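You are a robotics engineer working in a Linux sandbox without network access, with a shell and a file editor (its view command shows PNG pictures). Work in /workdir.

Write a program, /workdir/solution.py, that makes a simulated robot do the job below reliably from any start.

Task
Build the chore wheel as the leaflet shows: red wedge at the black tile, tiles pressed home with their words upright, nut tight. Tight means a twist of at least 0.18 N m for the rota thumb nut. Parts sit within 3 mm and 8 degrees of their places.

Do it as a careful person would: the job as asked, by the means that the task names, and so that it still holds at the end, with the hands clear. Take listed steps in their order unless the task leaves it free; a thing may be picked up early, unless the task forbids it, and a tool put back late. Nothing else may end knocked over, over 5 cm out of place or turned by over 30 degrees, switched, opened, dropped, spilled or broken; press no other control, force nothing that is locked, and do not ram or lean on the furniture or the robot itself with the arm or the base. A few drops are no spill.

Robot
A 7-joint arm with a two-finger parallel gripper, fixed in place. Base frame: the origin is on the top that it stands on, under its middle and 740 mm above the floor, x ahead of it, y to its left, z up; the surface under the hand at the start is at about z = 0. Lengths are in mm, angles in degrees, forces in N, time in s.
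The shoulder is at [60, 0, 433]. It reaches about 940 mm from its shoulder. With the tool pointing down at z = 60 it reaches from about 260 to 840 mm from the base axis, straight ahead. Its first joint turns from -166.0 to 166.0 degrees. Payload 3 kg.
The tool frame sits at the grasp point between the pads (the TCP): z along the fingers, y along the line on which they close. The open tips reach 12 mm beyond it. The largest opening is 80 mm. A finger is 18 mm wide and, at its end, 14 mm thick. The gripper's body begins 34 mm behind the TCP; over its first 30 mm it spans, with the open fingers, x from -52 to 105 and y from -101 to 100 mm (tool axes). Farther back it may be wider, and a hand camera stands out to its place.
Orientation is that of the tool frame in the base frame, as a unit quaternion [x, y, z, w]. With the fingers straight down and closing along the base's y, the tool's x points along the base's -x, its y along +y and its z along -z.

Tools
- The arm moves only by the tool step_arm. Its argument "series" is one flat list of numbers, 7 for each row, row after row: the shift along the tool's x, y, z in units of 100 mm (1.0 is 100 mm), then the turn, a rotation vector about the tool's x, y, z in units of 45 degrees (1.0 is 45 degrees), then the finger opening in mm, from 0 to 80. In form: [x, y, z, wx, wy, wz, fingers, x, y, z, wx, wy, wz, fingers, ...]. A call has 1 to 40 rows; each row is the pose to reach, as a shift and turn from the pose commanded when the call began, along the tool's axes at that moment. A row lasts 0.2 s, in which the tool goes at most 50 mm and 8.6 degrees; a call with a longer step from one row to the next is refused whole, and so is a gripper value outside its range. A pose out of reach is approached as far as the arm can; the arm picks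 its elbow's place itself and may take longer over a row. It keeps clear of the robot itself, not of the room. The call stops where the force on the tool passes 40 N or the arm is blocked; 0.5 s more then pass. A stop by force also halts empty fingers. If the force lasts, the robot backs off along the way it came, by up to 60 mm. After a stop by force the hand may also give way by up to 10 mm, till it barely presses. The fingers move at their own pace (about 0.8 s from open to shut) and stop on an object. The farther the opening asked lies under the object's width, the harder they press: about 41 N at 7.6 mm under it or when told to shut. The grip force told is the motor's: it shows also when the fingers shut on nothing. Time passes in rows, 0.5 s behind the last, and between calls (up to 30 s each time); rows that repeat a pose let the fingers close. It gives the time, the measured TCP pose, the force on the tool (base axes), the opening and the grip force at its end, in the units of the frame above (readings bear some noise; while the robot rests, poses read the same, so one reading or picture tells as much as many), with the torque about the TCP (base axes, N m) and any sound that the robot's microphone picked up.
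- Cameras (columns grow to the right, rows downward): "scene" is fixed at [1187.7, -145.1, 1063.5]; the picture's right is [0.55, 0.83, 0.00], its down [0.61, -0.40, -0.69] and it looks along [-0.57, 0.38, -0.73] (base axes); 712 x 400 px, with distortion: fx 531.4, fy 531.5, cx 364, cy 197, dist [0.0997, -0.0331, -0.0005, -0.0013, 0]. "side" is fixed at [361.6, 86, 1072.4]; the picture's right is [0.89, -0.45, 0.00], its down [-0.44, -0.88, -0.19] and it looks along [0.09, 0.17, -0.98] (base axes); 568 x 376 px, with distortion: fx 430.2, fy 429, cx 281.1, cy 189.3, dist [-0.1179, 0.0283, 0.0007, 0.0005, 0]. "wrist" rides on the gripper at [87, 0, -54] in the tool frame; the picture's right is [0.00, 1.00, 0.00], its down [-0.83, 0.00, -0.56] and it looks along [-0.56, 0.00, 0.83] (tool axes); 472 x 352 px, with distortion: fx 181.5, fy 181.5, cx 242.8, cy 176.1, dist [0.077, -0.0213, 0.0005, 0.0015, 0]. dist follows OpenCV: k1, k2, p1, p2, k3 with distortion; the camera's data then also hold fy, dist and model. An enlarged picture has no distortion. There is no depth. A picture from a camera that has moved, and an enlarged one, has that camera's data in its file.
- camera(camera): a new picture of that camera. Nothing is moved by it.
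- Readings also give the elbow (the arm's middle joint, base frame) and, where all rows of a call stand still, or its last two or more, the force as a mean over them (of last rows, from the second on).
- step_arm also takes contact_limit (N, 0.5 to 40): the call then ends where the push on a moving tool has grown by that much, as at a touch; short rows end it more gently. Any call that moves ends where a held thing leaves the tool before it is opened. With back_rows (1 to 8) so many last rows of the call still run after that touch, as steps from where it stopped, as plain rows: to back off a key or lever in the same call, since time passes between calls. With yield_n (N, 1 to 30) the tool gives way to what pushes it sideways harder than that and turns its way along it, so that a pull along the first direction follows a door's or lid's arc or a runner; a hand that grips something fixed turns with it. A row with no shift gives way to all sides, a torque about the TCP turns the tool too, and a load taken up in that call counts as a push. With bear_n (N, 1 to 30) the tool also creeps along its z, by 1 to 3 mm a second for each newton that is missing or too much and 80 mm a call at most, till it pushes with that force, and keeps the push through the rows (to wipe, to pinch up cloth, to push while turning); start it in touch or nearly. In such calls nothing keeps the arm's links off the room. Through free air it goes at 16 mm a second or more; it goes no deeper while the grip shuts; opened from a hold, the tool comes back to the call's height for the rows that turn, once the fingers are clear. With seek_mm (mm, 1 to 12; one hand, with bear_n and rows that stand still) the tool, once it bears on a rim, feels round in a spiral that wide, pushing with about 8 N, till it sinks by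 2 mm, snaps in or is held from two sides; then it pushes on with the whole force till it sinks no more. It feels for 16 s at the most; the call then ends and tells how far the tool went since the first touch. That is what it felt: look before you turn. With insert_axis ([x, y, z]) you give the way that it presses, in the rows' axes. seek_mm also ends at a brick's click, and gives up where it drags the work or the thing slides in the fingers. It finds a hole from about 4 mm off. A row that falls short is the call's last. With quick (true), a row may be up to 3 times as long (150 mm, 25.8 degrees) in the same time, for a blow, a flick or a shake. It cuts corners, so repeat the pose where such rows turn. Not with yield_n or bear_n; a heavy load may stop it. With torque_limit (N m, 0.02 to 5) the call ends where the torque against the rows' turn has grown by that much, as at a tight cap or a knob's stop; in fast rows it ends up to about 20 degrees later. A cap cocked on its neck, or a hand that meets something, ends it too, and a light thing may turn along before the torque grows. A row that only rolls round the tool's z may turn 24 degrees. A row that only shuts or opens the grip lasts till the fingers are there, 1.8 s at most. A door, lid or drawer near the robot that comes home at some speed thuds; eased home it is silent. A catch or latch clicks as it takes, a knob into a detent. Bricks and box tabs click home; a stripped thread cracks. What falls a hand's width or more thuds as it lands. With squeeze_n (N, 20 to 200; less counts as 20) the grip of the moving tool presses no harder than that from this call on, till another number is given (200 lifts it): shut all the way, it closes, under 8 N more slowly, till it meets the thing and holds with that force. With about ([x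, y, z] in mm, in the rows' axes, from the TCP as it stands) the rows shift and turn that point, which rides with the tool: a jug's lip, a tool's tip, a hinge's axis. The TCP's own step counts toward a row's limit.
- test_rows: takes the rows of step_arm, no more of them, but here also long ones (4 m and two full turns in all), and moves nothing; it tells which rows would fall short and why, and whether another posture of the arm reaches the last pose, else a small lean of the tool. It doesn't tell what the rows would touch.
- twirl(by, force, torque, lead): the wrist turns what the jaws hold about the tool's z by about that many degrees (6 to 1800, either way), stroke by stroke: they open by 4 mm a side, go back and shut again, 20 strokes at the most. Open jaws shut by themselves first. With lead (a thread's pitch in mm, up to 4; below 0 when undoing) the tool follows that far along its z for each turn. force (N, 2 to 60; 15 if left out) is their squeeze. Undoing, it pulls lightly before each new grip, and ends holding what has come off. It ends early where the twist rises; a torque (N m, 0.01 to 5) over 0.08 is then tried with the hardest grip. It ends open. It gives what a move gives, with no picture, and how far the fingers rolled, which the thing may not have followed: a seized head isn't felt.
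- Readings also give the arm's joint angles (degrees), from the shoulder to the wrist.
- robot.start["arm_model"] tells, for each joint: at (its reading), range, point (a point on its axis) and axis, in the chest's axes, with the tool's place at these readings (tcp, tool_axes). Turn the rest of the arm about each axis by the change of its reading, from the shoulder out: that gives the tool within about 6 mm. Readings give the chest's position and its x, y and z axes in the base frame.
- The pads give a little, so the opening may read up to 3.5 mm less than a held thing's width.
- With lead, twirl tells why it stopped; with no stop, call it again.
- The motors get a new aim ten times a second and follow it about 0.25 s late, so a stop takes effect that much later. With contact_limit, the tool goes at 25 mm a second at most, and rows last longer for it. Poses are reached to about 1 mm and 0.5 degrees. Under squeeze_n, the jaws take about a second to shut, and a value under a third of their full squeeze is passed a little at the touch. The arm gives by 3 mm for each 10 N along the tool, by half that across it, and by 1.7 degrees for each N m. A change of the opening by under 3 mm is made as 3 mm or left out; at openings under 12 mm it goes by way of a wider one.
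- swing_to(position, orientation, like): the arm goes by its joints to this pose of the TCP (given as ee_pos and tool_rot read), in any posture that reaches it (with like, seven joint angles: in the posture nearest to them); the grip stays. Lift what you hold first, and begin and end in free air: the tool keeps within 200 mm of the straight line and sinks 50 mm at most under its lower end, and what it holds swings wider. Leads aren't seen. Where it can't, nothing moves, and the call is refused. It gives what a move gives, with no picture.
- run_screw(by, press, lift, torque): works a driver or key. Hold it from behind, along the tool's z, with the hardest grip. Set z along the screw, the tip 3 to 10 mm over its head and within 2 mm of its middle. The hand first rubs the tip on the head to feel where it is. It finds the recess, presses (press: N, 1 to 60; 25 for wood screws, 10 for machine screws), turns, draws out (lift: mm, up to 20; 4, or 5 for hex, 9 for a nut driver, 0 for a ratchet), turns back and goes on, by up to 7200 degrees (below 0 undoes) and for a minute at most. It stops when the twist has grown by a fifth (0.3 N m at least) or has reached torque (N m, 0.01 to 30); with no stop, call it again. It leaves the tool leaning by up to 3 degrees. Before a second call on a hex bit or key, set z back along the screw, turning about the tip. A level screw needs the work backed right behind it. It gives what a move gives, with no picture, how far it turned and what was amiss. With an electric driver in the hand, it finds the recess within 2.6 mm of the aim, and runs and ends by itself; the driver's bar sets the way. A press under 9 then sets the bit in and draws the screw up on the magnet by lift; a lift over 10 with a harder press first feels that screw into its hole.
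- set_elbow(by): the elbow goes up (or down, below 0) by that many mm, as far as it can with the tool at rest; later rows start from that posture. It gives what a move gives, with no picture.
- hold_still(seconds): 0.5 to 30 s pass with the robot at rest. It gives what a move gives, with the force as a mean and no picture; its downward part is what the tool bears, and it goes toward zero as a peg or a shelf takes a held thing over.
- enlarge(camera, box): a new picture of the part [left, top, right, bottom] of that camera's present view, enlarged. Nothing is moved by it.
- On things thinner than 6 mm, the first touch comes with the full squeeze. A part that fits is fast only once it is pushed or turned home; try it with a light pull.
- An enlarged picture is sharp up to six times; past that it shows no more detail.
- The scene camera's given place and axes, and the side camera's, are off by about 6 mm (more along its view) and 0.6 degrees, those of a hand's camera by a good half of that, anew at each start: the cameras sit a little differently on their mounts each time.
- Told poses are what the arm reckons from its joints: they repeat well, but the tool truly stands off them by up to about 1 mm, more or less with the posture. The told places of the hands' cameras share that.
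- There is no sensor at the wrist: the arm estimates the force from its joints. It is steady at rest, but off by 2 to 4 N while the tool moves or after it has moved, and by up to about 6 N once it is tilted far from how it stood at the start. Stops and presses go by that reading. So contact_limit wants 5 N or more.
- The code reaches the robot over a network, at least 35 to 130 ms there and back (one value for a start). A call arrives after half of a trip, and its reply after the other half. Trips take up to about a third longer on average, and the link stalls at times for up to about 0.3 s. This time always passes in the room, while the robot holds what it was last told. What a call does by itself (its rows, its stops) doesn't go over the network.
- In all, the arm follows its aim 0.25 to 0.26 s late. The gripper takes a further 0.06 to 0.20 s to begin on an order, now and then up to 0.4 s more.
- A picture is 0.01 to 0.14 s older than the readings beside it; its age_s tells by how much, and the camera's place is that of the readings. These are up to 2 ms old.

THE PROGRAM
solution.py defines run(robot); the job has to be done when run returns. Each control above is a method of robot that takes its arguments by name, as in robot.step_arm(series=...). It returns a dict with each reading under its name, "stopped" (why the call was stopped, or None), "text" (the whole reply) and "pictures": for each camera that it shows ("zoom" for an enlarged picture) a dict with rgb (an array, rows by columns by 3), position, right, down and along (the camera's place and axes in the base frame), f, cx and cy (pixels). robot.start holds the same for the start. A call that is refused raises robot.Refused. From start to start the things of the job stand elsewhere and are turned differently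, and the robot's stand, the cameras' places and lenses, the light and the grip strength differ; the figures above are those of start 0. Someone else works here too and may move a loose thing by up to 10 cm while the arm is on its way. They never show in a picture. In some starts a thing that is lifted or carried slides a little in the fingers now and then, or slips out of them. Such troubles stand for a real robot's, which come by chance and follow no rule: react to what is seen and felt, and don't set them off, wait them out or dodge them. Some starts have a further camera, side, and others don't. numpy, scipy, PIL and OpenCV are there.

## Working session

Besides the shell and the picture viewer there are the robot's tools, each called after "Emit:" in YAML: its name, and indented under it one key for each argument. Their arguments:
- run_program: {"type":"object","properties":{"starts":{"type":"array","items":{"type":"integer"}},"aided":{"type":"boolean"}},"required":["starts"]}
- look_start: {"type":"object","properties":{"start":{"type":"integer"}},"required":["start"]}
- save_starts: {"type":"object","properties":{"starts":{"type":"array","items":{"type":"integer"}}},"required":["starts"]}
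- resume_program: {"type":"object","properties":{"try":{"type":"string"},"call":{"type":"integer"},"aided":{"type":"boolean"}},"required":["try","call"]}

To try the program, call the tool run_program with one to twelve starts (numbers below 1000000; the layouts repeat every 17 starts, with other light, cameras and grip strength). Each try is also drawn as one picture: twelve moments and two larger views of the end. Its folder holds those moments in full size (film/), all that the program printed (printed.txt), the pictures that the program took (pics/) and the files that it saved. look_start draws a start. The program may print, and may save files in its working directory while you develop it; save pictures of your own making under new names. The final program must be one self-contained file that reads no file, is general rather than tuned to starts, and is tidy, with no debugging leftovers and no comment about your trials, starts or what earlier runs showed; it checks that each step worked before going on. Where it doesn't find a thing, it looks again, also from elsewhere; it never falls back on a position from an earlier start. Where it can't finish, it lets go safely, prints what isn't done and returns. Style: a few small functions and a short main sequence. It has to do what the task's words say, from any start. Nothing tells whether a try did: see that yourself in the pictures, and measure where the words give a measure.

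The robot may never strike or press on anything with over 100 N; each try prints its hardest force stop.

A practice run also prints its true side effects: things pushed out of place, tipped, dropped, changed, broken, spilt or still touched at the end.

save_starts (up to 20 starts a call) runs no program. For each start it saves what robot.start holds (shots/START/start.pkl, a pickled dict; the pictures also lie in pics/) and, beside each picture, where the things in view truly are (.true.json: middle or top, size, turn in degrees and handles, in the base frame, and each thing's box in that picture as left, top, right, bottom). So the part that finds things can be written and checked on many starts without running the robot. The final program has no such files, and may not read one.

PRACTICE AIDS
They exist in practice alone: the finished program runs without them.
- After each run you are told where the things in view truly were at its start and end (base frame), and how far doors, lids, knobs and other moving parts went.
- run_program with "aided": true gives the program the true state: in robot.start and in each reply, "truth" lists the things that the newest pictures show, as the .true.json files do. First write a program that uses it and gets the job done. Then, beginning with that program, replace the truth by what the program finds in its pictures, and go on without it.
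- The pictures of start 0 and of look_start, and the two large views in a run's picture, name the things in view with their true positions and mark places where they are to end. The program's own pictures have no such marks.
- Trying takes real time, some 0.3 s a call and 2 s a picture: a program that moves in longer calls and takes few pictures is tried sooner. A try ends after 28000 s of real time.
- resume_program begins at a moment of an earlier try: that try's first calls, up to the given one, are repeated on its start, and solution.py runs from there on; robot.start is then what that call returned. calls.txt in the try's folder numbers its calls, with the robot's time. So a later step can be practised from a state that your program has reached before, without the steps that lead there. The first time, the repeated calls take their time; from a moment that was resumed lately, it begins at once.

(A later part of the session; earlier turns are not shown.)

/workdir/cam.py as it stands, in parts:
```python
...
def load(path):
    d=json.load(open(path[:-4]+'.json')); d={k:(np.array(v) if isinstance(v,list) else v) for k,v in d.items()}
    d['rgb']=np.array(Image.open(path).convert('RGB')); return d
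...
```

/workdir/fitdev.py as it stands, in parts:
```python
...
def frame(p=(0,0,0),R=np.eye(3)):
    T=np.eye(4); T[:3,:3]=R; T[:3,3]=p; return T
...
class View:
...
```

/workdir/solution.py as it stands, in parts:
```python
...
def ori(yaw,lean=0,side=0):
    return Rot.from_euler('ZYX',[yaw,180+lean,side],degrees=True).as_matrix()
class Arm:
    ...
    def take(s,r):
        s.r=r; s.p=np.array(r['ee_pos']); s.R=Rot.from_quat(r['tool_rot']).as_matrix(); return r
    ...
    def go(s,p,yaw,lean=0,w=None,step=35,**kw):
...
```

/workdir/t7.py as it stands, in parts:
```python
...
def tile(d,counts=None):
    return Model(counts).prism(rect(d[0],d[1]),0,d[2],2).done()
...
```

View /workdir/pics/a.png

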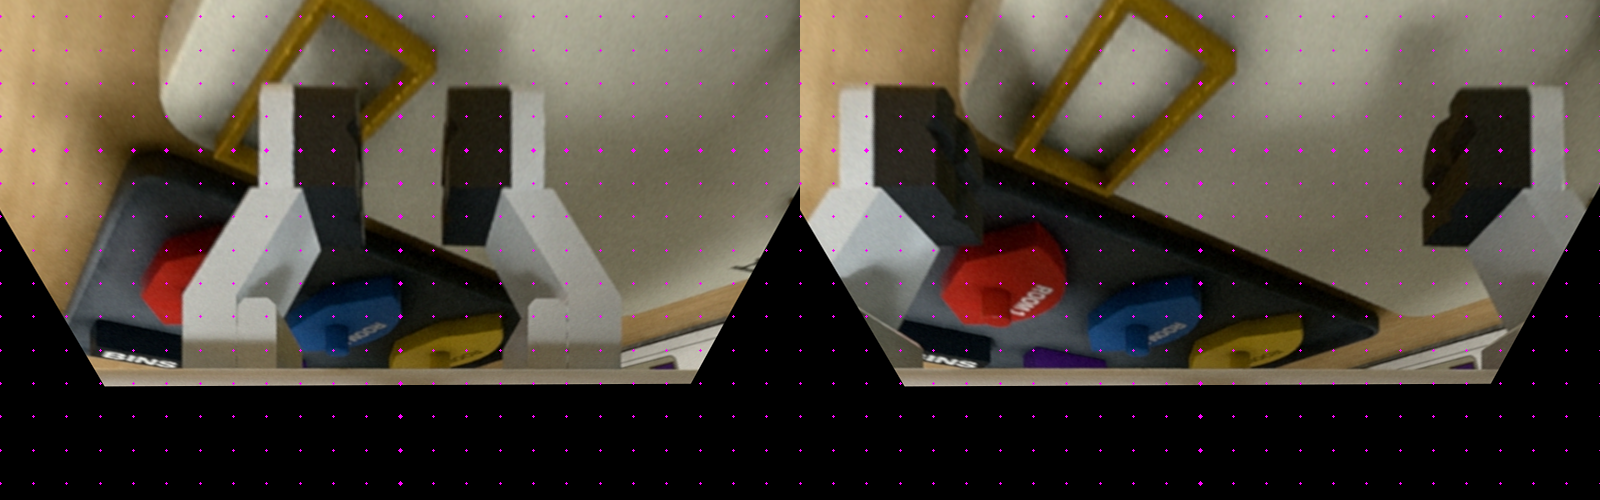

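```bash
cd /workdir; cat > t9.py <<'E'
from fitdev import *
out,T=pickle.load(open('runs/006_start4/shots.pkl','rb'))
for o in out[:40]:
    m=np.linalg.inv(frame(o['p'],o['R']))@View(o['pic']).T
    print(o['tag'],o['p'],round(np.degrees(np.arctan2(-o['R'][0,1],o['R'][1,1]))),m[:3,3],o['R']@(m[:3,3]-[86.74,.46,-52.55]),Rot.from_matrix(m[:3,:3]).as_euler('xyz',degrees=True))
E
python3 t9.py
```

```text
over [391.8 309.7 330.8] 60 [ 86.79   0.67 -52.56] [-0.21  0.06  0.01] [-34.16   0.02  90.24]
board [422.7 310.4 198.9] 0 [ 87.81   0.3  -52.52] [-1.07 -0.15 -0.02] [-34.32  -0.05  90.1 ]
boardz [422.7 310.4 198.9] 0 [ 87.91   0.2  -52.62] [-1.17 -0.25  0.08] [-34.32  -0.05  90.04]
stud [422.7 310.4 198.9] 0 [ 87.91   0.1  -52.62] [-1.17 -0.35  0.08] [-34.33  -0.05  90.02]
board [391.5 339.8 200.3] 90 [ 86.6    1.04 -52.6 ] [-0.58  0.14  0.05] [-34.19  -0.05  90.25]
boardz [391.5 339.8 200.3] 90 [ 86.69   1.14 -52.7 ] [-0.68  0.04  0.15] [-34.21  -0.05  90.36]
stud [391.5 339.8 200.3] 90 [ 86.69   1.14 -52.7 ] [-0.68  0.04  0.15] [-34.22  -0.05  90.4 ]
board [361.5 310.1 200. ] -180 [ 85.79   0.08 -52.84] [-0.95  0.38  0.3 ] [-34.08  -0.03  90.18]
boardz [361.5 310.1 200. ] -180 [ 85.79   0.08 -52.84] [-0.95  0.38  0.3 ] [-34.09  -0.03  90.26]
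stud [361.5 310.1 200. ] -180 [ 85.79   0.18 -52.74] [-0.95  0.28  0.2 ] [-34.1   -0.03  90.3 ]
board [406.9 283.2 199.8] -60 [ 87.27  -0.6  -52.54] [-1.19 -0.08 -0.01] [-34.3    0.09  90.13]
boardz [406.9 283.2 199.8] -60 [ 87.18  -0.65 -52.54] [-1.19 -0.18 -0.01] [-34.29   0.09  90.06]
stud [406.9 283.2 199.8] -60 [ 87.23  -0.74 -52.54] [-1.29 -0.18 -0.01] [-34.29   0.1   90.04]
board [391.8 339.3 169.9] 90 [ 86.12   1.1  -52.73] [-0.64  0.64 -0.09] [-34.17  -0.02  90.2 ]
boardz [391.8 339.3 169.9] 90 [ 86.21   1.2  -52.69] [-0.74  0.54 -0.09] [-34.19   0.01  90.27]
stud [391.8 339.3 169.9] 90 [ 86.21   1.1  -52.69] [-0.64  0.54 -0.09] [-34.2    0.03  90.31]
board [401.3 313.4 170.6] 20 [ 87.38   0.15 -52.64] [-0.5  -0.51 -0.08] [-34.24  -0.06  90.03]
boardz [401.3 313.4 170.6] 20 [ 87.42   0.06 -52.65] [-0.5  -0.61 -0.08] [-34.23  -0.08  89.94]
stud [401.3 313.4 170.6] 20 [ 87.33   0.02 -52.62] [-0.4  -0.61 -0.08] [-34.22  -0.08  89.91]
board [391.9 310.4 129.1] 141 [ 85.79   0.47 -52.69] [-0.73  0.59 -0.2 ] [-34.21   0.1   90.22]
boardz [391.9 310.4 129.1] 141 [ 85.95   0.63 -52.74] [-0.73  0.39 -0.1 ] [-34.23   0.13  90.3 ]
stud [391.9 310.4 129.1] 141 [ 86.02   0.56 -52.72] [-0.63  0.39 -0.1 ] [-34.23   0.14  90.33]
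board [392.3 309.6 100.6] 90 [ 86.73   0.51 -52.22] [-0.05  0.01 -0.33] [-34.23   0.01  89.97]
boardz [392.3 309.6 100.6] 90 [ 86.73   0.41 -52.32] [ 0.05  0.01 -0.23] [-34.21  -0.    89.9 ]
stud [392.3 309.6 100.6] 90 [ 86.73   0.31 -52.32] [ 0.15  0.01 -0.23] [-34.21  -0.01  89.86]
board [392.3 309.7 109.8] 45 [ 86.98   0.5  -52.53] [-0.2  -0.14 -0.02] [-34.2   -0.04  90.09]
boardz [392.3 309.7 109.8] 45 [ 86.91   0.43 -52.53] [-0.1  -0.14 -0.02] [-34.19  -0.06  90.  ]
stud [392.3 309.7 109.8] 45 [ 86.98   0.36 -52.53] [-0.1  -0.24 -0.02] [-34.19  -0.06  89.96]
sock [392.2 395.1  63.9] 90 [ 86.38   0.47 -52.37] [-0.01  0.36 -0.18] [-34.19  -0.09  90.13]
sock [391.4 394.3  94.5] 0 [ 87.08   0.25 -52.4 ] [-0.34 -0.21 -0.15] [-34.21  -0.03  90.13]
sock [296.7 223.8  63. ] 90 [ 86.23   0.68 -52.85] [-0.21  0.52  0.29] [-34.3   -0.12  90.06]
sock [297.8 225.6  64.4] 0 [ 87.49  -0.38 -52.55] [-0.75 -0.84 -0.  ] [-34.3    0.05  90.13]
sock [487.1 225.8  63.7] 90 [ 86.53   1.08 -52.82] [-0.62  0.21  0.27] [-34.2   -0.11  90.06]
sock [486.9 224.8  65.1] 0 [ 87.72   0.05 -51.5 ] [-0.99 -0.41 -1.04] [-34.25  -0.04  90.03]
black bins tile [744.7 234.9  60.2] 0 [ 87.29  -0.04 -52.72] [-0.55 -0.5   0.17] [-34.2   -0.03  90.07]
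black bins tile [744.7 234.2  60.1] 90 [ 86.38   1.03 -52.37] [-0.57  0.36 -0.18] [-34.2   -0.05  90.09]
purple bath tile [744.9 319.6  60.1] 0 [ 87.61  -0.29 -52.23] [-0.86 -0.76 -0.32] [-34.2   -0.11  90.06]
purple bath tile [744.  321.   59.7] 90 [ 86.6    0.56 -52.9 ] [-0.09  0.14  0.35] [-34.2   -0.05  90.06]
green floors tile [743.3 405.5  90.2] 0 [ 87.19  -0.08 -52.87] [-0.46 -0.54  0.32] [-34.31  -0.04  90.13]
green floors tile [743.5 404.3  90.8] 90 [ 86.53   0.77 -52.62] [-0.31  0.21  0.07] [-34.21  -0.07  90.14]
```

```bash
cd /workdir; cat base.txt > solution.py; cat >> solution.py <<'E'
def run(robot):
    a=Arm(robot); rng=np.random.default_rng(0)
    def err(p,R): return np.r_[a.p-p,Rot.from_matrix(a.R@R.T).as_rotvec(degrees=True)]
    def mount(c): return a.R.T@(c['position']-a.p), Rot.from_matrix(a.R.T@np.array([c['right'],c['down'],c['along']]).T).as_euler('xyz',degrees=True)
    print(mount(robot.start['pictures']['wrist']))
    for k in range(3):
        p=np.array([400,100,250])+rng.uniform(-40,40,3); yaw=[0,90,170][k]; R=ori(yaw)
        a.go(p,yaw); print('arrive',err(p,R))
        for i in range(7):
            c=robot.camera(camera='wrist')['pictures']['wrist']; print('   ',a.r['clock'],err(p,R),*mount(c))
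            a.take(robot.hold_still(seconds=.5 if i<5 else 3))
    # fingertip reach
    for lean in (0,30,45):
        a.go([500,50,70],0,lean,w=0); a.go([500,50,25],0,lean)
        a.go([500,50,0],0,lean,step=1.3,contact_limit=6); print(lean,a.p,a.r['force'],a.r['text'][:200])
        a.take(robot.hold_still(seconds=1)); print(a.p,a.r['force']); a.go([500,50,70],0,lean)
E
```

```text
(no output)
```

Emit:
run_program:
  starts: [9]
  aided: true

```text
start 9: the program ran to its end; ended at 78 s after 61 calls; force stops 0; side effects: none; picture: runs/008_start9/film.png
truly, at the start (base frame, mm): rota board middle [279.0, 314.0, 41.0], turned 2.0 degrees; nylon spacer middle [73.0, 238.0, 9.0], turned 180.0 degrees; rota disc middle [5.0, 365.0, 23.0], turned 0.0 degrees; hub cap middle [-63.0, 238.0, 17.0], turned 180.0 degrees; red room wedge middle [532.0, 236.0, 17.0], turned -4.0 degrees; yellow room wedge middle [544.0, 397.0, 17.0], turned -4.0 degrees; blue room wedge middle [538.0, 317.0, 17.0], turned -4.0 degrees; rota thumb nut middle [5.0, 238.0, 12.0], turned 180.0 degrees; black bins tile middle [641.0, 222.0, 13.0], turned 86.0 degrees; green floors tile middle [654.0, 394.0, 13.0], turned 86.0 degrees; purple bath tile middle [648.0, 308.0, 13.0], turned 86.0 degrees; chore wheel leaflet middle [284.0, 612.0, 133.0], turned -2.0 degrees; grey piece tray middle [578.0, 313.0, 6.0], turned -4.0 degrees; blue network plug middle [618.0, 496.0, 7.0], turned -157.0 degrees
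truly, at the end (base frame, mm): rota board middle [279.0, 314.0, 41.0], turned 2.0 degrees; nylon spacer middle [73.0, 238.0, 9.0], turned 180.0 degrees; rota disc middle [5.0, 365.0, 23.0], turned 0.0 degrees; hub cap middle [-63.0, 238.0, 17.0], turned 180.0 degrees; red room wedge middle [532.0, 236.0, 17.0], turned -4.0 degrees; yellow room wedge middle [544.0, 397.0, 17.0], turned -4.0 degrees; blue room wedge middle [538.0, 317.0, 17.0], turned -4.0 degrees; rota thumb nut middle [5.0, 238.0, 12.0], turned 180.0 degrees; black bins tile middle [641.0, 222.0, 13.0], turned 86.0 degrees; green floors tile middle [654.0, 394.0, 13.0], turned 86.0 degrees; purple bath tile middle [648.0, 308.0, 13.0], turned 86.0 degrees; grey piece tray middle [578.0, 313.0, 6.0], turned -4.0 degrees; red network plug middle [746.0, 381.0, 7.0], turned -32.0 degrees; red network plug middle [786.0, 381.0, 7.0], turned -59.0 degrees
   0.13 -50.2 ] [-34.1   -0.05  89.97]
    21.3 [-0.42 -0.46  0.08 -0.   -0.16  0.32] [ 84.3    0.13 -50.2 ] [-34.11  -0.06  89.97]
    22.5 [-0.42 -0.46  0.08 -0.   -0.16  0.32] [ 84.3    0.03 -50.2 ] [-34.1   -0.06  89.97]
    23.7 [-0.42 -0.46  0.08 -0.   -0.16  0.32] [ 84.3    0.13 -50.2 ] [-34.1   -0.06  89.97]
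    24.9 [-0.42 -0.46  0.08 -0.   -0.16  0.32] [ 84.3    0.03 -50.2 ] [-34.11  -0.06  89.97]
    28.7 [-0.42 -0.46  0.08 -0.   -0.16  0.32] [ 84.3    0.13 -50.2 ] [-34.1   -0.06  89.96]
arrive [ 0.47  0.14 -0.29  0.25  0.21  0.02]
    35.5 [ 0.47  0.14 -0.29  0.25  0.21  0.02] [ 84.84  -0.33 -50.57] [-34.11   0.09  90.14]
    36.6 [ 0.37  0.04 -0.29  0.25  0.21 -0.33] [ 84.8   -0.53 -50.57] [-34.11   0.09  89.97]
    37.9 [ 0.37  0.04 -0.29  0.25  0.21 -0.33] [ 84.8   -0.53 -50.57] [-34.1    0.09  89.97]
    39.1 [ 0.37  0.04 -0.29  0.25  0.21 -0.33] [ 84.8   -0.53 -50.57] [-34.11   0.09  89.97]
    40.3 [ 0.37  0.04 -0.29  0.25  0.21 -0.33] [ 84.8   -0.53 -50.57] [-34.11   0.09  89.97]
    41.5 [ 0.37  0.04 -0.29  0.25  0.21 -0.33] [ 84.8   -0.53 -50.57] [-34.11   0.09  89.97]
    45.2 [ 0.37  0.04 -0.29  0.25  0.21 -0.33] [ 84.8   -0.53 -50.57] [-34.11   0.09  89.97]
STOP stopped in row 14: the force on the tool changed by as much as was asked; the commanded pose now lies on the row's line, as far along as the tool got
0 [500.7  50.1  11.7] [-1.0, -2.0, 1.4] clock: 59.7
ee_pos: [500.7, 50.1, 11.7]
tool_rot: [0.001, 1.0, -0.003, 0.002]
force: [-1.0, -2.0, 1.4]
wrist_torque: [0.21, -0.08, -0.07]
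width: 0.0
grasp_force: 27.4
joint angles: [44.0, 50.5, -24.6,
[500.7  50.1  11.7] [-1.3, -2.0, 1.7]
STOP stopped in row 10: the force on the tool changed by as much as was asked; the commanded pose now lies on the row's line, as far along as the tool got
30 [499.6  49.9  14.4] [-0.3, 0.2, 2.3] clock: 67.5
ee_pos: [499.6, 49.9, 14.4]
tool_rot: [0.001, 0.966, 0.002, -0.258]
force: [-0.3, 0.2, 2.3]
wrist_torque: [0.07, -0.12, -0.08]
width: 0.0
grasp_force: 27.2
joint angles: [43.9, 57.7, -35.0
[499.6  49.9  14.4] [-0.3, 0.2, 2.0]
STOP stopped in row 11: the force on the tool changed by as much as was asked; the commanded pose now lies on the row's line, as far along as the tool got
45 [500.3  50.4  14.3] [-0.2, 1.3, 0.1] clock: 75.2
ee_pos: [500.3, 50.4, 14.3]
tool_rot: [0.002, 0.923, 0.001, -0.384]
force: [-0.2, 1.3, 0.1]
wrist_torque: [-0.08, -0.05, 0.03]
width: 0.0
grasp_force: 26.8
joint angles: [38.4, 64.4, -34.2
[500.3  50.4  14.3] [0.0, 1.2, -0.7]
```

```bash
cd /workdir; d=$(ls -d runs/* | tail -1); head -26 $d/printed.txt
```

```text
(array([ 84.9 ,   0.56, -50.1 ]), array([-34.2 ,  -0.11,  89.99]))
arrive [ 0.04 -0.18 -0.28  0.    0.23 -0.23]
    2.2 [ 0.04 -0.18 -0.28  0.    0.23 -0.23] [ 85.1    0.56 -50.16] [-34.29  -0.12  89.98]
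    3.4 [-0.06  0.12 -0.28 -0.11  0.11 -0.23] [ 85.     0.26 -50.13] [-34.23  -0.08  89.98]
    4.6 [ 0.04  0.12 -0.28 -0.11  0.11 -0.23] [ 85.1    0.26 -50.23] [-34.24  -0.07  89.98]
    5.8 [ 0.04  0.12 -0.28 -0.11  0.11 -0.23] [ 85.1    0.26 -50.23] [-34.23  -0.07  89.98]
    7.0 [ 0.04  0.12 -0.28 -0.11  0.11 -0.23] [ 85.1    0.26 -50.23] [-34.24  -0.07  89.98]
    8.2 [ 0.04  0.12 -0.28 -0.11  0.11 -0.23] [ 85.1    0.26 -50.23] [-34.24  -0.07  89.98]
    11.9 [ 0.04  0.12 -0.28 -0.11  0.11 -0.23] [ 85.1    0.26 -50.23] [-34.23  -0.07  89.98]
arrive [-0.72 -0.46 -0.22 -0.   -0.16  0.65]
    18.9 [-0.72 -0.46 -0.22 -0.   -0.16  0.65] [ 84.3    0.21 -50.5 ] [-34.08  -0.06  90.13]
    20.1 [-0.42 -0.46  0.08 -0.   -0.16  0.32] [ 84.3    0.13 -50.2 ] [-34.1   -0.05  89.97]
    21.3 [-0.42 -0.46  0.08 -0.   -0.16  0.32] [ 84.3    0.13 -50.2 ] [-34.11  -0.06  89.97]
    22.5 [-0.42 -0.46  0.08 -0.   -0.16  0.32] [ 84.3    0.03 -50.2 ] [-34.1   -0.06  89.97]
    23.7 [-0.42 -0.46  0.08 -0.   -0.16  0.32] [ 84.3    0.13 -50.2 ] [-34.1   -0.06  89.97]
    24.9 [-0.42 -0.46  0.08 -0.   -0.16  0.32] [ 84.3    0.03 -50.2 ] [-34.11  -0.06  89.97]
    28.7 [-0.42 -0.46  0.08 -0.   -0.16  0.32] [ 84.3    0.13 -50.2 ] [-34.1   -0.06  89.96]
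arrive [ 0.47  0.14 -0.29  0.25  0.21  0.02]
    35.5 [ 0.47  0.14 -0.29  0.25  0.21  0.02] [ 84.84  -0.33 -50.57] [-34.11   0.09  90.14]
    36.6 [ 0.37  0.04 -0.29  0.25  0.21 -0.33] [ 84.8   -0.53 -50.57] [-34.11   0.09  89.97]
    37.9 [ 0.37  0.04 -0.29  0.25  0.21 -0.33] [ 84.8   -0.53 -50.57] [-34.1    0.09  89.97]
    39.1 [ 0.37  0.04 -0.29  0.25  0.21 -0.33] [ 84.8   -0.53 -50.57] [-34.11   0.09  89.97]
    40.3 [ 0.37  0.04 -0.29  0.25  0.21 -0.33] [ 84.8   -0.53 -50.57] [-34.11   0.09  89.97]
    41.5 [ 0.37  0.04 -0.29  0.25  0.21 -0.33] [ 84.8   -0.53 -50.57] [-34.11   0.09  89.97]
    45.2 [ 0.37  0.04 -0.29  0.25  0.21 -0.33] [ 84.8   -0.53 -50.57] [-34.11   0.09  89.97]
STOP stopped in row 14: the force on the tool changed by as much as was asked; the commanded pose now lies on the row's line, as far along as the tool got
```

```bash
cd /workdir; mkdir -p src; cat > src/a_geom.py <<'E'
"""Builds the chore wheel: tiles, spacer, disc, wedges, hub cap and thumb nut, in that order.

Poses are 4 x 4 matrices in the base frame (mm, degrees). A part's own frame lies in the
middle of its underside, z up; the board's lies under its stud, a wedge's on the wheel's axis.
"""
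import cv2
import numpy as np
from numpy.linalg import inv, norm
from scipy.spatial.transform import Rotation


class Trouble(Exception):
    """A step did not go as it should."""


# ---------------------------------------------------------------- poses

def frame(place=(0, 0, 0), axes=np.eye(3)):
    pose = np.eye(4)
    pose[:3, :3], pose[:3, 3] = axes, place
    return pose


def at(x=0, y=0, z=0, yaw=0):
    return frame((x, y, z), Rotation.from_euler("z", yaw, degrees=True).as_matrix())


def twist(six):
    """The pose for a shift and a rotation vector."""
    return frame(six[:3], Rotation.from_rotvec(six[3:], degrees=True).as_matrix())


def untwist(pose):
    return np.r_[pose[:3, 3], Rotation.from_matrix(pose[:3, :3]).as_rotvec(degrees=True)]


def tool_at(place, yaw, lean=0):
    """The tool pointing down; it leans, with its camera on the upper side, towards yaw."""
    return frame(place, Rotation.from_euler("ZY", [yaw, 180 + lean], degrees=True).as_matrix())


def apply(pose, points):
    return points @ pose[:3, :3].T + pose[:3, 3]


def between(a, b, share):
    return a @ twist(untwist(inv(a) @ b) * share)


def gap(a, b):
    """Distance and angle between two poses."""
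    six = untwist(inv(a) @ b)
    return norm(six[:3]), norm(six[3:])


def wrap(angle, period=360):
    return (angle + period / 2) % period - period / 2


def yaw_of(pose):
    return np.degrees(np.arctan2(-pose[0, 1], pose[1, 1]))


def tilt_of(pose):
    return np.degrees(np.arccos(min(1, abs(pose[2, 2]))))


# ---------------------------------------------------------------- shapes

def circle(radius, x=0, y=0, corners=36):
    angles = np.arange(corners) * 2 * np.pi / corners
    return np.c_[x + radius * np.cos(angles), y + radius * np.sin(angles)]


def oblong(width, depth, x=0, y=0, rounding=0):
    signs = np.array([[1, 1], [-1, 1], [-1, -1], [1, -1]])
    corners = signs * [width / 2 - rounding, depth / 2 - rounding] + [x, y]
    if not rounding:
        return corners
    ring = circle(rounding, corners=12)
    return np.array([corners[k] + ring[(3 * k + j) % 12] for k in range(4) for j in range(4)])


def side_normals(outline):
    sides = np.roll(outline, -1, 0) - outline
    return np.c_[sides[:, 1], -sides[:, 0], np.zeros(len(sides))] / norm(sides, axis=1)[:, None]


class Shape:
    """Convex prisms, and points along the edges that a camera can see of them.

    An edge point holds its place, its direction, the normals of the two faces that meet
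    there, and whether it shows while both of them face the camera.
    """

    def __init__(self):
        self.solids, self.edges = [], np.zeros((0, 13))

    def solid(self, outline, low, high):
        normals = side_normals(outline)
        self.solids.append((np.vstack([normals, [0, 0, 1], [0, 0, -1]]),
                            np.r_[(normals[:, :2] * outline).sum(1), high, -low]))
        return self

    def line(self, a, b, face, other, step, crease=False):
        count = max(1, round(norm(b - a) / step))
        points = a + (np.arange(count)[:, None] + 0.5) / count * (b - a)
        rest = np.r_[(b - a) / norm(b - a), face, other, crease]
        self.edges = np.vstack([self.edges, np.c_[points, np.tile(rest, (count, 1))]])

    def rim(self, outline, z, up, step=2, hole=False, crease=False):
        normals = side_normals(outline) * (-1 if hole else 1)
        for a, b, normal in zip(outline, np.roll(outline, -1, 0), normals):
            self.line(np.r_[a, z], np.r_[b, z], normal, [0, 0, up], step, crease)
        return self

    def prism(self, outline, low, high, step=2, crease=True):
        normals = side_normals(outline)
        for k, corner in enumerate(outline):
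            self.line(np.r_[corner, low], np.r_[corner, high], normals[k], normals[k - 1], step)
        self.rim(outline, high, 1, step, crease=crease).rim(outline, low, -1, step)
        return self.solid(outline, low, high)

    def distance(self, points):
        """About how far the nearest of the points is from the shape; below 0 inside it."""
        return min((points @ normals.T - offsets).max(1).min() for normals, offsets in self.solids)

    def hides(self, points, eye, margin):
        hidden = np.zeros(len(points), bool)
        for normals, offsets in self.solids:
            slope = (eye - points) @ normals.T
            cut = (offsets + margin - points @ normals.T) / np.where(abs(slope) < 1e-9, 1e-9, slope)
            enters = np.where(slope <= -1e-9, cut, 0).max(1).clip(0)
            hidden |= enters < np.where(slope > -1e-9, cut, 1).min(1).clip(None, 1)
        return hidden

    def edges_seen_from(self, eye):
        sight = eye - self.edges[:, :3]
        first, second = ((sight * self.edges[:, k:k + 3]).sum(1) > 0 for k in (6, 9))
        edges = self.edges[(first ^ second) | (first & second & (self.edges[:, 12] > 0))]
        return edges[~self.hides(edges[:, :3], eye, -0.3)]


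BOARD_TOP, SOCKET_TOP, STUD_TOP = 18, 24, 82
SOCKETS = {"purple tile": (-94, -70), "green tile": (94, -70), "black tile": (0, 97)}
KNOB_RADIUS = 35.5


def board_shape():
    shape = Shape().prism(oblong(263.4, 243.4, 0, 20, 14), 0, BOARD_TOP, 7, crease=False)
    for x, y in SOCKETS.values():
        for outline, hole in ((oblong(62.1, 30, x, y), False), (oblong(57.3, 25.5, x, y), True)):
            shape.rim(outline, SOCKET_TOP, 1, 3, hole).rim(outline, BOARD_TOP, -1, 3, hole)
        for side in (-1, 1):
            shape.solid(oblong(62.1, 2.25, x, y + side * 13.875), BOARD_TOP, SOCKET_TOP)
            shape.solid(oblong(2.4, 30, x + side * 29.85, y), BOARD_TOP, SOCKET_TOP)
    return shape.prism(circle(3.75, corners=24), BOARD_TOP, STUD_TOP - 0.5, 1.5, crease=False)


def disc_shape():
    shape = Shape().rim(circle(70, corners=72), 11.3, 1, 6, crease=True)
    shape.rim(circle(70, corners=72), 0, -1, 6).solid(circle(70), 0, 5.8)
    shape.rim(circle(66.2, corners=72), 11.3, 1, 6, hole=True, crease=True)
    for yaw in (0, 120, 240):
        shape.prism(oblong(3, 52, 0, -40) @ at(yaw=yaw)[:2, :2].T, 5.8, 11.2, 3)
    shape.prism(circle(14.05, corners=24), 5.8, 38.2)
    return shape.rim(circle(4.25, corners=16), 38.2, 1, hole=True, crease=True)


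def wedge_shape():
    angles = np.radians(np.linspace(31.3, 148.7, 13))
    outline = np.vstack([65.55 * np.c_[np.cos(angles), np.sin(angles)], [-22.8, 14.85], [22.8, 14.85]])
    return Shape().prism(outline, 0, 10).prism(circle(6.6, 0, KNOB_RADIUS, 20), 10, 26)


def round_shape(radius, height, hole=0):
    shape = Shape().prism(circle(radius), 0, height)
    return shape.rim(circle(hole, corners=24), height, 1, hole=True, crease=True) if hole else shape


def hand_boxes(opening):
    """Fingers, palm, back plate, camera and wrist: width, depth, x, y, low, high in tool axes."""
    fingers = [box for side in (-1, 1) for box in (
        (18, 14.5, 0, side * (opening / 2 + 7.25), -6, 12),
        (20, 14, 0, side * (opening / 2 + 14), -14, -6),
        (21, 16, 0, side * (opening / 2 + 19), -34, -14))]
    return fingers + [(42, 200, 0, 0, -55, -34), (62, 204, 0, 0, -130, -55), (24, 38, -40, 0, -98, -58),
                      (36, 26, 87, 0, -74, -36), (92, 92, 0, 0, -290, -130)]


def hand_points(opening):
    grids = []
    for width, depth, x, y, low, high in hand_boxes(opening):
        spans = (x - width / 2, x + width / 2), (y - depth / 2, y + depth / 2), (low, high)
        step = 4.5 if width < 22 else 12 if low > -140 else 40
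        ticks = [np.linspace(a, b, int((b - a) / step) + 2) for a, b in spans]
        grids.append(np.stack(np.meshgrid(*ticks), -1).reshape(-1, 3))
    return np.vstack(grids)


def hand_shape(opening):
    shape = Shape()
    for width, depth, x, y, low, high in hand_boxes(opening)[:7]:
        shape.solid(oblong(width, depth, x, y), low, high)
    return shape


SHOULDER = np.array([60, 0])
STAND = Shape().solid(oblong(347, 347, -26.5, 43.5), 68, 100).solid(circle(72, *SHOULDER, 16), 100, 500)
E
cat > src/b_vision.py <<'E'


# ---------------------------------------------------------------- pictures

class View:
    """A picture with its camera."""

    def __init__(self, picture, hand=None):
        self.picture, self.rgb, self.hand = picture, picture["rgb"], hand
        self.pose = frame(picture["position"], np.array([picture[k] for k in ("right", "down", "along")]).T)
        smooth = cv2.GaussianBlur(16 * np.sqrt(self.rgb.astype(np.float32) + 4), (0, 0), 1)
        self.slopes = [cv2.Sobel(smooth, cv2.CV_32F, k, 1 - k) / 8 for k in (1, 0)]

    def pixels(self, points, pose=np.eye(4)):
        return project(self.picture, apply(inv(self.pose) @ pose, points))

    def shows(self, pixels, border=4):
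        return ((pixels > border) & (pixels < np.array(self.rgb.shape[1::-1]) - 1 - border)).all(-1)

    def match_edges(self, shape, pose, blockers, reach):
        """For the visible edge points, the likeliest edge of the picture within about reach mm."""
        eye = inv(pose) @ self.pose[:, 3]
        edges = shape.edges_seen_from(eye[:3])
        edges = edges[self.shows(self.pixels(edges[:, :3], pose))]
        for other, place in list(blockers) + ([self.hand] if self.hand else []):
            local = inv(place) @ pose
            edges = edges[~other.hides(apply(local, edges[:, :3]), (local @ eye)[:3], 0.7)]
        if len(edges) < 5:
            return None
        points = edges[:, :3]
        here = self.pixels(points, pose)
        along = self.pixels(points + 0.1 * edges[:, 3:6], pose) - here
        across = along[:, ::-1] * [1, -1] / (norm(along, axis=1)[:, None] + 1e-9)
        scale = self.picture["f"] / norm(points - eye[:3], axis=1)
        spread = np.maximum(reach * scale, 1.5)[:, None]
        half = int(min(2 * spread.max(), 70)) + 2
        steps = np.arange(-half, half + 1)
        probes = here[:, None] + steps[:, None] * across[:, None]
        strength = norm(sum(sample(self.slopes[k], probes) * across[:, None, k, None] for k in (0, 1)), axis=2)
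        before, middle, after = strength[:, :-2], strength[:, 1:-1], strength[:, 2:]
        merit = (middle >= before) * (middle > after) * middle ** 2 / (middle ** 2 + 30)
        merit = merit * np.exp(-0.5 * (steps[1:-1] / spread) ** 2)
        best = np.arange(len(points)), merit.argmax(1)
        fine = 0.5 * (before - after)[best] / ((before - 2 * middle + after)[best] - 1e-9)
        found = here + across * (steps[1:-1][best[1]] + fine.clip(-0.5, 0.5))[:, None]
        return points, found, across / np.hypot(0.15 * scale, 0.3)[:, None], merit[best]


def project(picture, points):
    """Pixels of points given in the camera's axes; far off the picture for those out of its sight."""
    x, y = (points[..., k] / np.maximum(points[..., 2], 1e-3) for k in (0, 1))
    square = x * x + y * y
    k1, k2, p1, p2, k3 = picture.get("dist", np.zeros(5))
    gain = 1 + k1 * square + k2 * square ** 2 + k3 * square ** 3
    u = x * gain + 2 * p1 * x * y + p2 * (square + 2 * x * x)
    v = y * gain + 2 * p2 * x * y + p1 * (square + 2 * y * y)
    pixels = np.stack([picture["f"] * u + picture["cx"], picture.get("fy", picture["f"]) * v + picture["cy"]], -1)
    return np.where((square < 2.9)[..., None], pixels, 3000 * np.sign(np.stack([x, y], -1)))


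def sample(image, pixels):
    return cv2.remap(image, pixels.astype(np.float32), None, cv2.INTER_LINEAR, borderMode=cv2.BORDER_REPLICATE)


def fit(views, shape, poses_for, spreads, blockers=(), reaches=(3, 2, 1.2, 0.8, 0.5, 0.4)):
    """The parameters that lay the shape's edges on those of the pictures, and how well they lie.

    poses_for gives the shape's pose for each view; spreads say how far each parameter may stray.
    """
    spreads = np.asarray(spreads, float)
    values, support = np.zeros(len(spreads)), 0
    for reach in reaches:
        matches = [view.match_edges(shape, pose, blockers, reach) for view, pose in zip(views, poses_for(values))]
        if not any(matches):
            return values, 0

        def misses(trial):
            return np.concatenate([((view.pixels(m[0], pose) - m[1]) * m[2]).sum(1)
                                   for view, pose, m in zip(views, poses_for(trial), matches) if m])

        merit = np.concatenate([m[3] for m in matches if m])
        miss = misses(values)
        slope = np.array([(misses(values + nudge) - miss) * 1e3 for nudge in 1e-3 * np.eye(len(values))]).T
        change = np.zeros(len(values))
        for _ in range(6):
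            weight = merit / (1 + ((miss + slope @ change) / max(2.5 * reach, 1)) ** 2)
            change = -np.linalg.solve(slope.T @ (slope * weight[:, None]) + np.diag(spreads ** -2),
                                      slope.T @ (weight * miss) + values / spreads ** 2)
        values, support = values + change, merit.mean()
    return values, support


def refine(views, shape, guess, spreads, pivot=None, blockers=(), **options):
    """The shape's pose near the guess; it may shift along and turn about the pivot's axes."""
    pivot = guess if pivot is None else pivot

    def moved(six):
        return pivot @ twist(six) @ inv(pivot) @ guess

    six, support = fit(views, shape, lambda six: [moved(six)] * len(views), spreads, blockers, **options)
    return moved(six), support
E
cat > src/c_arm.py <<'E'


# ---------------------------------------------------------------- the arm

def polar(pose):
    """Radius, bearing and height about the shoulder, and the tool's yaw within the wrist's range."""
    x, y = pose[:2, 3] - SHOULDER
    bearing = np.degrees(np.arctan2(y, x))
    return np.array([np.hypot(x, y), bearing, pose[2, 3], bearing + 45 + wrap(yaw_of(pose) - bearing - 45)])


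def straight(a, b, step=30):
    distance, angle = gap(a, b)
    count = int(max(distance / step, angle / 7)) + 1
    return [between(a, b, k / count) for k in range(1, count + 1)]


def arc(a, b, bulge=0):
    """An eased way round the robot's base from a to b."""
    start, end = polar(a), polar(b)
    leans = [frame(axes=(at(yaw=-yaw_of(pose)) @ pose)[:3, :3]) for pose in (a, b)]
    turn = abs(end[3] - start[3]) + gap(*leans)[1]
    count = int(max(gap(a, b)[0] / 24, turn / 5.2)) + 2
    way = []
    for time in np.arange(1, count + 1) / count:
        share = time - 0.4 * np.sin(2 * np.pi * time) / (2 * np.pi)
        radius, bearing, height, yaw = start + share * (end - start)
        radius += bulge * np.sin(np.pi * share)
        x, y = SHOULDER + radius * at(yaw=bearing)[:2, 0]
        way.append(at(x, y, height, yaw) @ between(*leans, share))
    return way


class Arm:
    """Moves in the base frame, and pictures of the hand's camera."""

    def __init__(self, robot):
        self.robot, self.opening, self.mount = robot, 80, np.eye(4)
        self.read(robot.start)
        self.aim = self.pose
        self.lens = robot.start["pictures"]["wrist"]
        self.camera = inv(self.pose) @ View(self.lens).pose

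    def read(self, reply):
        self.reply, self.width = reply, reply["width"]
        self.pose = frame(reply["ee_pos"], Rotation.from_quat(reply["tool_rot"]).as_matrix())

    def rows(self, way):
        scale = np.array([100, 100, 100, 45, 45, 45])
        return [float(v) for pose in way for v in (*untwist(inv(self.aim) @ pose) / scale, self.opening)]

    def reaches(self, way):
        kept = way[2:-1:3] + way[-1:]
        kept = kept[::-1][::len(kept) // 41 + 1][::-1]
        try:
            return "every row is in reach" in self.robot.test_rows(series=self.rows(kept))["text"]
        except self.robot.Refused:
            return False

    def follow(self, way, settle=3, **options):
        """Runs through the poses and lets the arm settle; tells why it stopped early, if it did."""
        poses = []
        for pose in way:
            poses += straight(poses[-1] if poses else self.aim, pose, 45)
        poses += poses[-1:] * settle
        while poses:
            count = next((k for k, pose in enumerate(poses[:40]) if gap(self.aim, pose)[1] > 160), 40)
            part, poses = poses[:count], poses[count:]
            self.read(self.robot.step_arm(series=self.rows(part), **options))
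            if self.reply["stopped"] or "bear_n" in options or gap(self.pose, part[-1])[0] > 15:
                self.aim = self.pose
                return self.reply["stopped"]
            self.aim = part[-1]
        if norm(self.reply["force"]) < 6 and settle:
            self.aim = between(self.aim, self.pose, 0.35)
        return None

    def go(self, way, **options):
        stopped = self.follow(way, **options)
        if stopped or gap(self.pose, way[-1])[0] > 6:
            raise Trouble(stopped or "the arm fell short")

    def feel(self, target, step=3, limit=7):
        """Goes straight to the target, slowly, and stops at a touch."""
        return self.follow(straight(self.aim, target, step), settle=0, contact_limit=limit)

    def grip(self, opening, **options):
        self.opening = float(opening)
        self.follow([self.aim], settle=1, **options)

    def look(self, points=None, box=None):
        """An enlarged picture of the hand's camera that takes in the points, or the box."""
        size = np.array(self.lens["rgb"].shape[1::-1])
        if points is not None:
            pixels = project(self.lens, apply(inv(self.pose @ self.camera @ self.mount), points))
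            low, high = pixels.min(0).clip(0, size), pixels.max(0).clip(0, size)
            half = size * np.clip(((high - low) / size).max(), 1 / 6, 0.8) / 2
            middle = ((low + high) / 2).clip(half, size - half)
            box = [*(middle - half), *(middle + half)]
        picture = self.robot.enlarge(camera="wrist", box=[int(v) for v in box])["pictures"]["zoom"]
        view = View(picture, (hand_shape(self.width), self.pose))
        view.pose = view.pose @ self.mount
        return view
E
```

```text
(no output)
```

```bash
cd /workdir; python3 - <<'E'
s=open('src/a_geom.py').read()
s=s.replace('''    def distance(self, points):''','''    def add(self, other, pose):
        for normals, offsets in other.solids:
            normals = normals @ pose[:3, :3].T
            self.solids.append((normals, offsets + normals @ pose[:3, 3]))
        vectors = [other.edges[:, k:k + 3] @ pose[:3, :3].T for k in (3, 6, 9)]
        moved = np.column_stack([apply(pose, other.edges[:, :3]), *vectors, other.edges[:, 12]])
        self.edges = np.vstack([self.edges, moved])
        return self

    def distance(self, points):''')
open('src/a_geom.py','w').write(s)
E
cat > src/a2_parts.py <<'E'


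# ---------------------------------------------------------------- the kit

class Part:
    """seat: its place on the board; entry: how far above that it begins to fit;
    tips: how high above its underside the finger tips stay; grips: (yaw, width) pairs;
    period: the turn after which it is the same again, 0 for any."""

    def __init__(self, shape, seat, entry, tips, grips, period=360, handle=(0, 0)):
        self.shape, self.seat, self.entry, self.tips = shape, seat, entry, tips
        self.grips, self.period, self.handle = grips, period, handle

    def corners(self, margin=0):
        points = self.shape.edges[:, :3]
        spans = zip(points.min(0) - margin, points.max(0) + margin)
        return np.stack(np.meshgrid(*spans), -1).reshape(-1, 3)


def all_round(width, step=15):
    return [(yaw, width) for yaw in range(0, 360, step)]


def tile(name):
    return Part(Shape().prism(oblong(56, 24), 0, 18), at(*SOCKETS[name], BOARD_TOP), 6, 8,
                [(0, 56), (180, 56), (90, 24), (270, 24)][::1])


def wedge(yaw):
    return Part(wedge_shape(), at(z=33.8, yaw=yaw), 5.5, 12, [(90, 13), (270, 13), (0, 13), (180, 13)], handle=(0, KNOB_RADIUS))


def tile(name):
    return Part(Shape().prism(oblong(56, 24), 0, 18), at(*SOCKETS[name], BOARD_TOP), 6, 8,
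                [(90, 56), (270, 56), (0, 24), (180, 24)])


BOARD = board_shape()
PARTS = {
    "purple tile": tile("purple tile"),
    "green tile": tile("green tile"),
    "black tile": tile("black tile"),
    "spacer": Part(round_shape(20.1, 10, 4.35), at(z=BOARD_TOP), 64, 1.5, all_round(40), 0),
    "disc": Part(disc_shape(), at(z=28), 54, 20, all_round(28, 30), 120),
    "blue wedge": wedge(120),
    "yellow wedge": wedge(-120),
    "red wedge": wedge(0),
    "cap": Part(round_shape(21.5, 26, 4.4), at(z=44), 38, 17.5, all_round(43), 0),
    "nut": Part(round_shape(14.8, 16), at(z=70), 12, 2.5, all_round(30), 0),
}
E
cat > src/d_job.py <<'E'


# ---------------------------------------------------------------- the job

WIDE = (40, 0, 432, 292)
TRAVEL = 100


def pivot_at(pose, point):
    return frame(apply(pose, np.array(point, float)))


def backed(pose, by):
    return pose @ at(z=-by)


def raised(pose, by):
    return at(z=by) @ pose


def exit_way(pose, height):
    """Up from a pose near the table, and away from whatever the tool leans under."""
    lifted = raised(pose, 10)
    way = [lifted]
    if tilt_of(pose) > 10:
        way.append(backed(lifted, 60))
    return way + [raised(way[-1], max(height - way[-1][2, 3], 0))]


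def chain(start, poses):
    way = []
    for pose in poses:
        way += straight(way[-1] if way else start, pose)
    return way


class Job:
    def __init__(self, robot):
        self.robot, self.arm = robot, Arm(robot)
        self.board, self.loose, self.built, self.held = None, {}, {}, None
        self.spin = 0

    def route(self, start, goal, height):
        if gap(start, goal)[0] < 45 and gap(start, goal)[1] < 20:
            return straight(start, goal, 15)
        out, back = exit_way(start, height), exit_way(goal, height)
        return chain(start, out) + arc(out[-1], back[-1]) + chain(back[-1], back[-2::-1] + [goal])

    def travel(self, goal, height=130):
        self.arm.go(self.route(self.arm.aim, goal, height))

    def assembly(self, names=None):
        shape = Shape().add(BOARD, np.eye(4)) if names is None else Shape()
        for name in self.built if names is None else names:
            shape.add(PARTS[name].shape, self.seat(name))
        return shape

    def seat(self, name):
        return PARTS[name].seat if "tile" in name else at(yaw=self.spin) @ PARTS[name].seat

    def calibrate(self):
        arm, views = self.arm, []
        middle = apply(self.board, np.array([0, 5, 0]))
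        bearing = polar(self.board)[1]
        for turn, lean, height in ((0, 25, 190), (-75, 5, 190), (-20, 0, 115), (70, 10, 130), (150, 5, 170)):
            self.travel(tool_at(middle + [0, 0, height], bearing + turn, lean))
            views.append(arm.look(box=WIDE))

        def poses_for(values):
            board = self.board @ twist(values[:6])
            return [view.pose @ inv(view.pose @ twist(values[6:])) @ board for view in views]

        values, support = fit(views, BOARD, poses_for, [10, 10, 2, 0.1, 0.1, 4, 4, 4, 5, 0.4, 0.4, 0.4],
                              reaches=(7, 5, 4, 3, 2, 1.2, 0.8, 0.5, 0.4, 0.4))
        print('calib', values, support)
        self.board = self.board @ twist(values[:6])
        arm.mount = twist(values[6:])

    def clearance(self, pose, opening, skip):
        points = apply(pose, hand_points(opening))
        things = [(self.assembly(), self.board)] + [(PARTS[n].shape, p) for n, p in self.loose.items() if n != skip]
        return min(STAND.distance(points) - 4, *(shape.distance(apply(inv(place), points)) for shape, place in things))

    def strain(self, pose):
        _, bearing, _, yaw = polar(pose)
        return max(0, abs(yaw - bearing - 45) - 100) / 10 + abs(wrap(yaw - bearing)) / 200

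    def goals(self, name, grasp):
        part = PARTS[name]
        return [self.board @ self.seat(name) @ at(yaw=yaw) @ grasp for yaw in np.arange(0, 360, part.period or 15)]

    def choose_grasp(self, name):
        part, start = PARTS[name], self.loose[name]
        options = []
        for lean in ((42, 47) if name == "spacer" else (0, 20, 33, 40, 47)):
            drop = 12 * np.cos(np.radians(lean)) + 8.3 * np.sin(np.radians(lean))
            for k, (yaw, width) in enumerate(part.grips):
                grasp = tool_at((*part.handle, part.tips + drop), yaw, lean)
                room = self.clearance(start @ grasp, width + 10, name)
                cost = lean / 20 + self.strain(start @ grasp) + max(0, 8 - room) / 2
                if part.period == 360:
                    goal = self.goals(name, grasp)[0]
                    there = self.clearance(raised(goal, 0), width + 8, name)
                    cost += self.strain(goal) + (there < 0) * 10 + (k > 1) * 0.7
                if room > 0:
                    options.append((cost, len(options), grasp, width))
        for cost, _, grasp, width in sorted(options):
            way = self.route(self.arm.aim, start @ grasp, 130)
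            if part.period == 360:
                way += self.route(way[-1], self.goals(name, grasp)[0], 130)
            if self.arm.reaches(way):
                print(name, 'grasp', round(cost, 2), polar(start @ grasp), tilt_of(grasp), width)
                return grasp, width
        raise Trouble("no grasp")

    def pick(self, name):
        arm, part = self.arm, PARTS[name]
        grasp, width = self.choose_grasp(name)
        arm.opening = 80
        self.travel(backed(self.loose[name] @ grasp, 50))
        view = arm.look(apply(self.loose[name], part.corners(12)))
        pose, support = refine([view], part.shape, self.loose[name], [5, 5, 0.5, 0.1, 0.1, 5 if part.period else 0.01])
        print(name, 'seen', untwist(pose), support)
        target = pose @ grasp
        arm.opening = width + 11
        arm.go(straight(arm.aim, backed(target, 25), 10))
        print(' feel', arm.feel(target, 4))
        arm.look(apply(pose, part.corners(10)))
        arm.grip(0)
        print(' grip', arm.width, arm.reply['grasp_force'], arm.reply['force'])
        self.held = inv(arm.pose) @ pose
        del self.loose[name]
        arm.go([raised(arm.aim, 10)])
        self.see_held(name)

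    def see_held(self, name):
        arm, part = self.arm, PARTS[name]
        view = arm.look(apply(arm.pose @ self.held, part.corners(6)))
        pose, support = refine([view], part.shape, arm.pose @ self.held, [3, 1, 3, 1, 5, 4 if part.period else 0.01], arm.pose)
        print('  held', untwist(inv(arm.pose) @ pose @ inv(self.held)), round(support, 2))
        self.held = inv(arm.pose) @ pose
        return view

    def see_board(self, name):
        arm, part = self.arm, PARTS[name]
        seat = self.board @ self.seat(name)
        views = [arm.look(box=WIDE), arm.look(np.vstack([apply(raised(seat, z), part.corners(15)) for z in (0, part.entry)]))]
        blockers = [(part.shape, arm.pose @ self.held)] if self.held is not None else []
        pivot = pivot_at(seat, (*part.handle, part.entry))
        old = self.board
        self.board, support = refine(views, self.assembly(), self.board, [3, 3, 1.5, 0.2, 0.2, 2], pivot, blockers, reaches=(2, 1.2, .8, .5, .4))
        print('  board', untwist(inv(pivot) @ self.board @ inv(old) @ pivot), round(support, 2))
        if "disc" in self.built:
            wheel = self.assembly([n for n in self.built if n == "disc" or "wedge" in n])
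            pose, support = refine(views, wheel, self.board, [.5, .5, .5, .1, .1, 5], pivot_at(self.board, (0, 0, 40)), blockers)
            print('  wheel', untwist(inv(self.board) @ pose), round(support, 2))
            self.spin += yaw_of(inv(self.board) @ pose)

    def choose_goal(self, name):
        part, options = PARTS[name], []
        for k, goal in enumerate(self.goals(name, inv(self.held))):
            room = self.clearance(goal, self.arm.width + 8, name)
            away = abs(wrap(yaw_of(goal) - yaw_of(self.board) - 90)) if tilt_of(goal) > 10 else 180
            options.append((self.strain(goal) + max(0, 6 - room) / 2 + max(0, 80 - away) / 20, k, goal))
        for cost, k, goal in sorted(options):
            hover = raised(goal, part.entry + 30)
            if self.arm.reaches(self.route(self.arm.aim, hover, 130) + straight(hover, goal)):
                print(name, 'goal', round(cost, 2), polar(goal), tilt_of(goal))
                return k * (part.period or 15)
        raise Trouble("no way to the seat")

    def place(self, name):
        arm, part = self.arm, PARTS[name]
        turn = self.choose_goal(name)

        def tool(height, out=0):
            return self.board @ self.seat(name) @ at(0, out, height, turn) @ inv(self.held)

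        out = 5 if "wedge" in name else 0
        self.travel(tool(part.entry + (30 if part.period == 360 else 15), out))
        self.see_held(name)
        self.see_board(name)
        arm.go(straight(arm.aim, tool(part.entry + 6, out), 10))
        arm.go(straight(arm.aim, tool(part.entry + 2.5), 3))

        def report(tag, s):
            print('  ', tag, s and s[:60], untwist(inv(tool(0) @ self.held) @ arm.pose @ self.held), arm.reply['force'], [l for l in arm.reply['text'].split('\n') if 'sound' in l or 'hear' in l])

        report('above', None)
        report('feel', arm.feel(tool(part.entry - 4), 1.5))
        self.see_held(name)
        if name == "nut":
            return
        if (inv(tool(0)) @ arm.pose)[:3, 3] @ (inv(self.held)[:3, :3].T @ [0, 0, 1]) > part.entry - 2:
            axis = (self.held[:3, :3] @ [0, 0, -1]).tolist()
            arm.follow([arm.aim] * 2, settle=0, bear_n=10, seek_mm=3, insert_axis=axis)
            report('seek', arm.reply['text'])
        report('down', arm.feel(raised(arm.pose, tool(-1.5)[2, 3] - arm.pose[2, 3]), 3, 10))
        if "tile" in name:
            axis = (self.held[:3, :3] @ [0, 0, -1]).tolist()
            for k in range(2):
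                report('press', arm.follow(straight(arm.aim, raised(arm.aim, -5), 1), settle=2))
        self.see_held(name)
        if "tile" in name:
            arm.follow([raised(arm.pose, 0)])
        arm.grip(arm.width + 10)
        self.built[name], self.held = True, None
        arm.go(chain(arm.aim, [raised(arm.aim, 5), raised(arm.aim, 60)]))
        view = arm.look(apply(self.board @ self.seat(name), part.corners(10)))
        pose, support = refine([view], part.shape, self.board @ self.seat(name), [2, 2, 2, 2, 2, 3 if part.period else 0.01], blockers=[(BOARD, self.board)])
        print(name, 'result', untwist(inv(self.board @ self.seat(name)) @ pose), support)
E
cat > src/z_dev.py <<'E'


np.set_printoptions(precision=2,suppress=True,linewidth=200)
NAMES={'nylon spacer':'spacer','rota disc':'disc','hub cap':'cap','red room wedge':'red wedge','yellow room wedge':'yellow wedge','blue room wedge':'blue wedge','rota thumb nut':'nut','black bins tile':'black tile','green floors tile':'green tile','purple bath tile':'purple tile'}
import pickle
from PIL import Image
_n=[0]
_fit=fit
def fit(views, shape, poses_for, spreads, blockers=(), **kw):
    values,support=_fit(views, shape, poses_for, spreads, blockers, **kw)
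    _n[0]+=1; ims=[]
    for v,pose in zip(views,poses_for(values)):
        im=cv2.resize(v.rgb,(708,528),interpolation=cv2.INTER_CUBIC); k=np.array([708,528])/v.rgb.shape[1::-1]
        m=v.match_edges(shape,pose,blockers,.4)
        if m:
            for u,q in zip(v.pixels(m[0],pose),m[3]): cv2.circle(im,tuple(np.round((u+.5)*k-.5).astype(int).tolist()),1,(0,255,0) if q>.4 else (255,0,255),-1)
        ims.append(im)
    Image.fromarray(np.hstack(ims)).save(f'fit{_n[0]:03d}.jpg',quality=85); print(f'[{_n[0]}]',end='')
    return values,support
def run(robot):
    job=Job(robot); arm=job.arm
    for t in robot.start['truth']:
        p=at(*t['centre'][:2],t.get('foot_top_z',[0])[0],t.get('yaw',0))
        if t['name']=='rota board': job.board=p@at(0,-20)
        if t['name'] in NAMES: job.loose[NAMES[t['name']]]=p@at(0,-40.2 if 'wedge' in t['name'] else 0)
    job.calibrate()
    for name in PARTS:
        if name=='nut': break
        job.pick(name); job.place(name)
E
cat > build.sh <<'E'
cd /workdir; cat src/a_geom.py src/a2_parts.py src/b_vision.py $(ls src/b2_*.py 2>/dev/null) src/c_arm.py src/d_job.py ${1:-src/z_dev.py} > solution.py; python3 -c "import solution"
E
sh build.sh
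```

```text
(no output)
```

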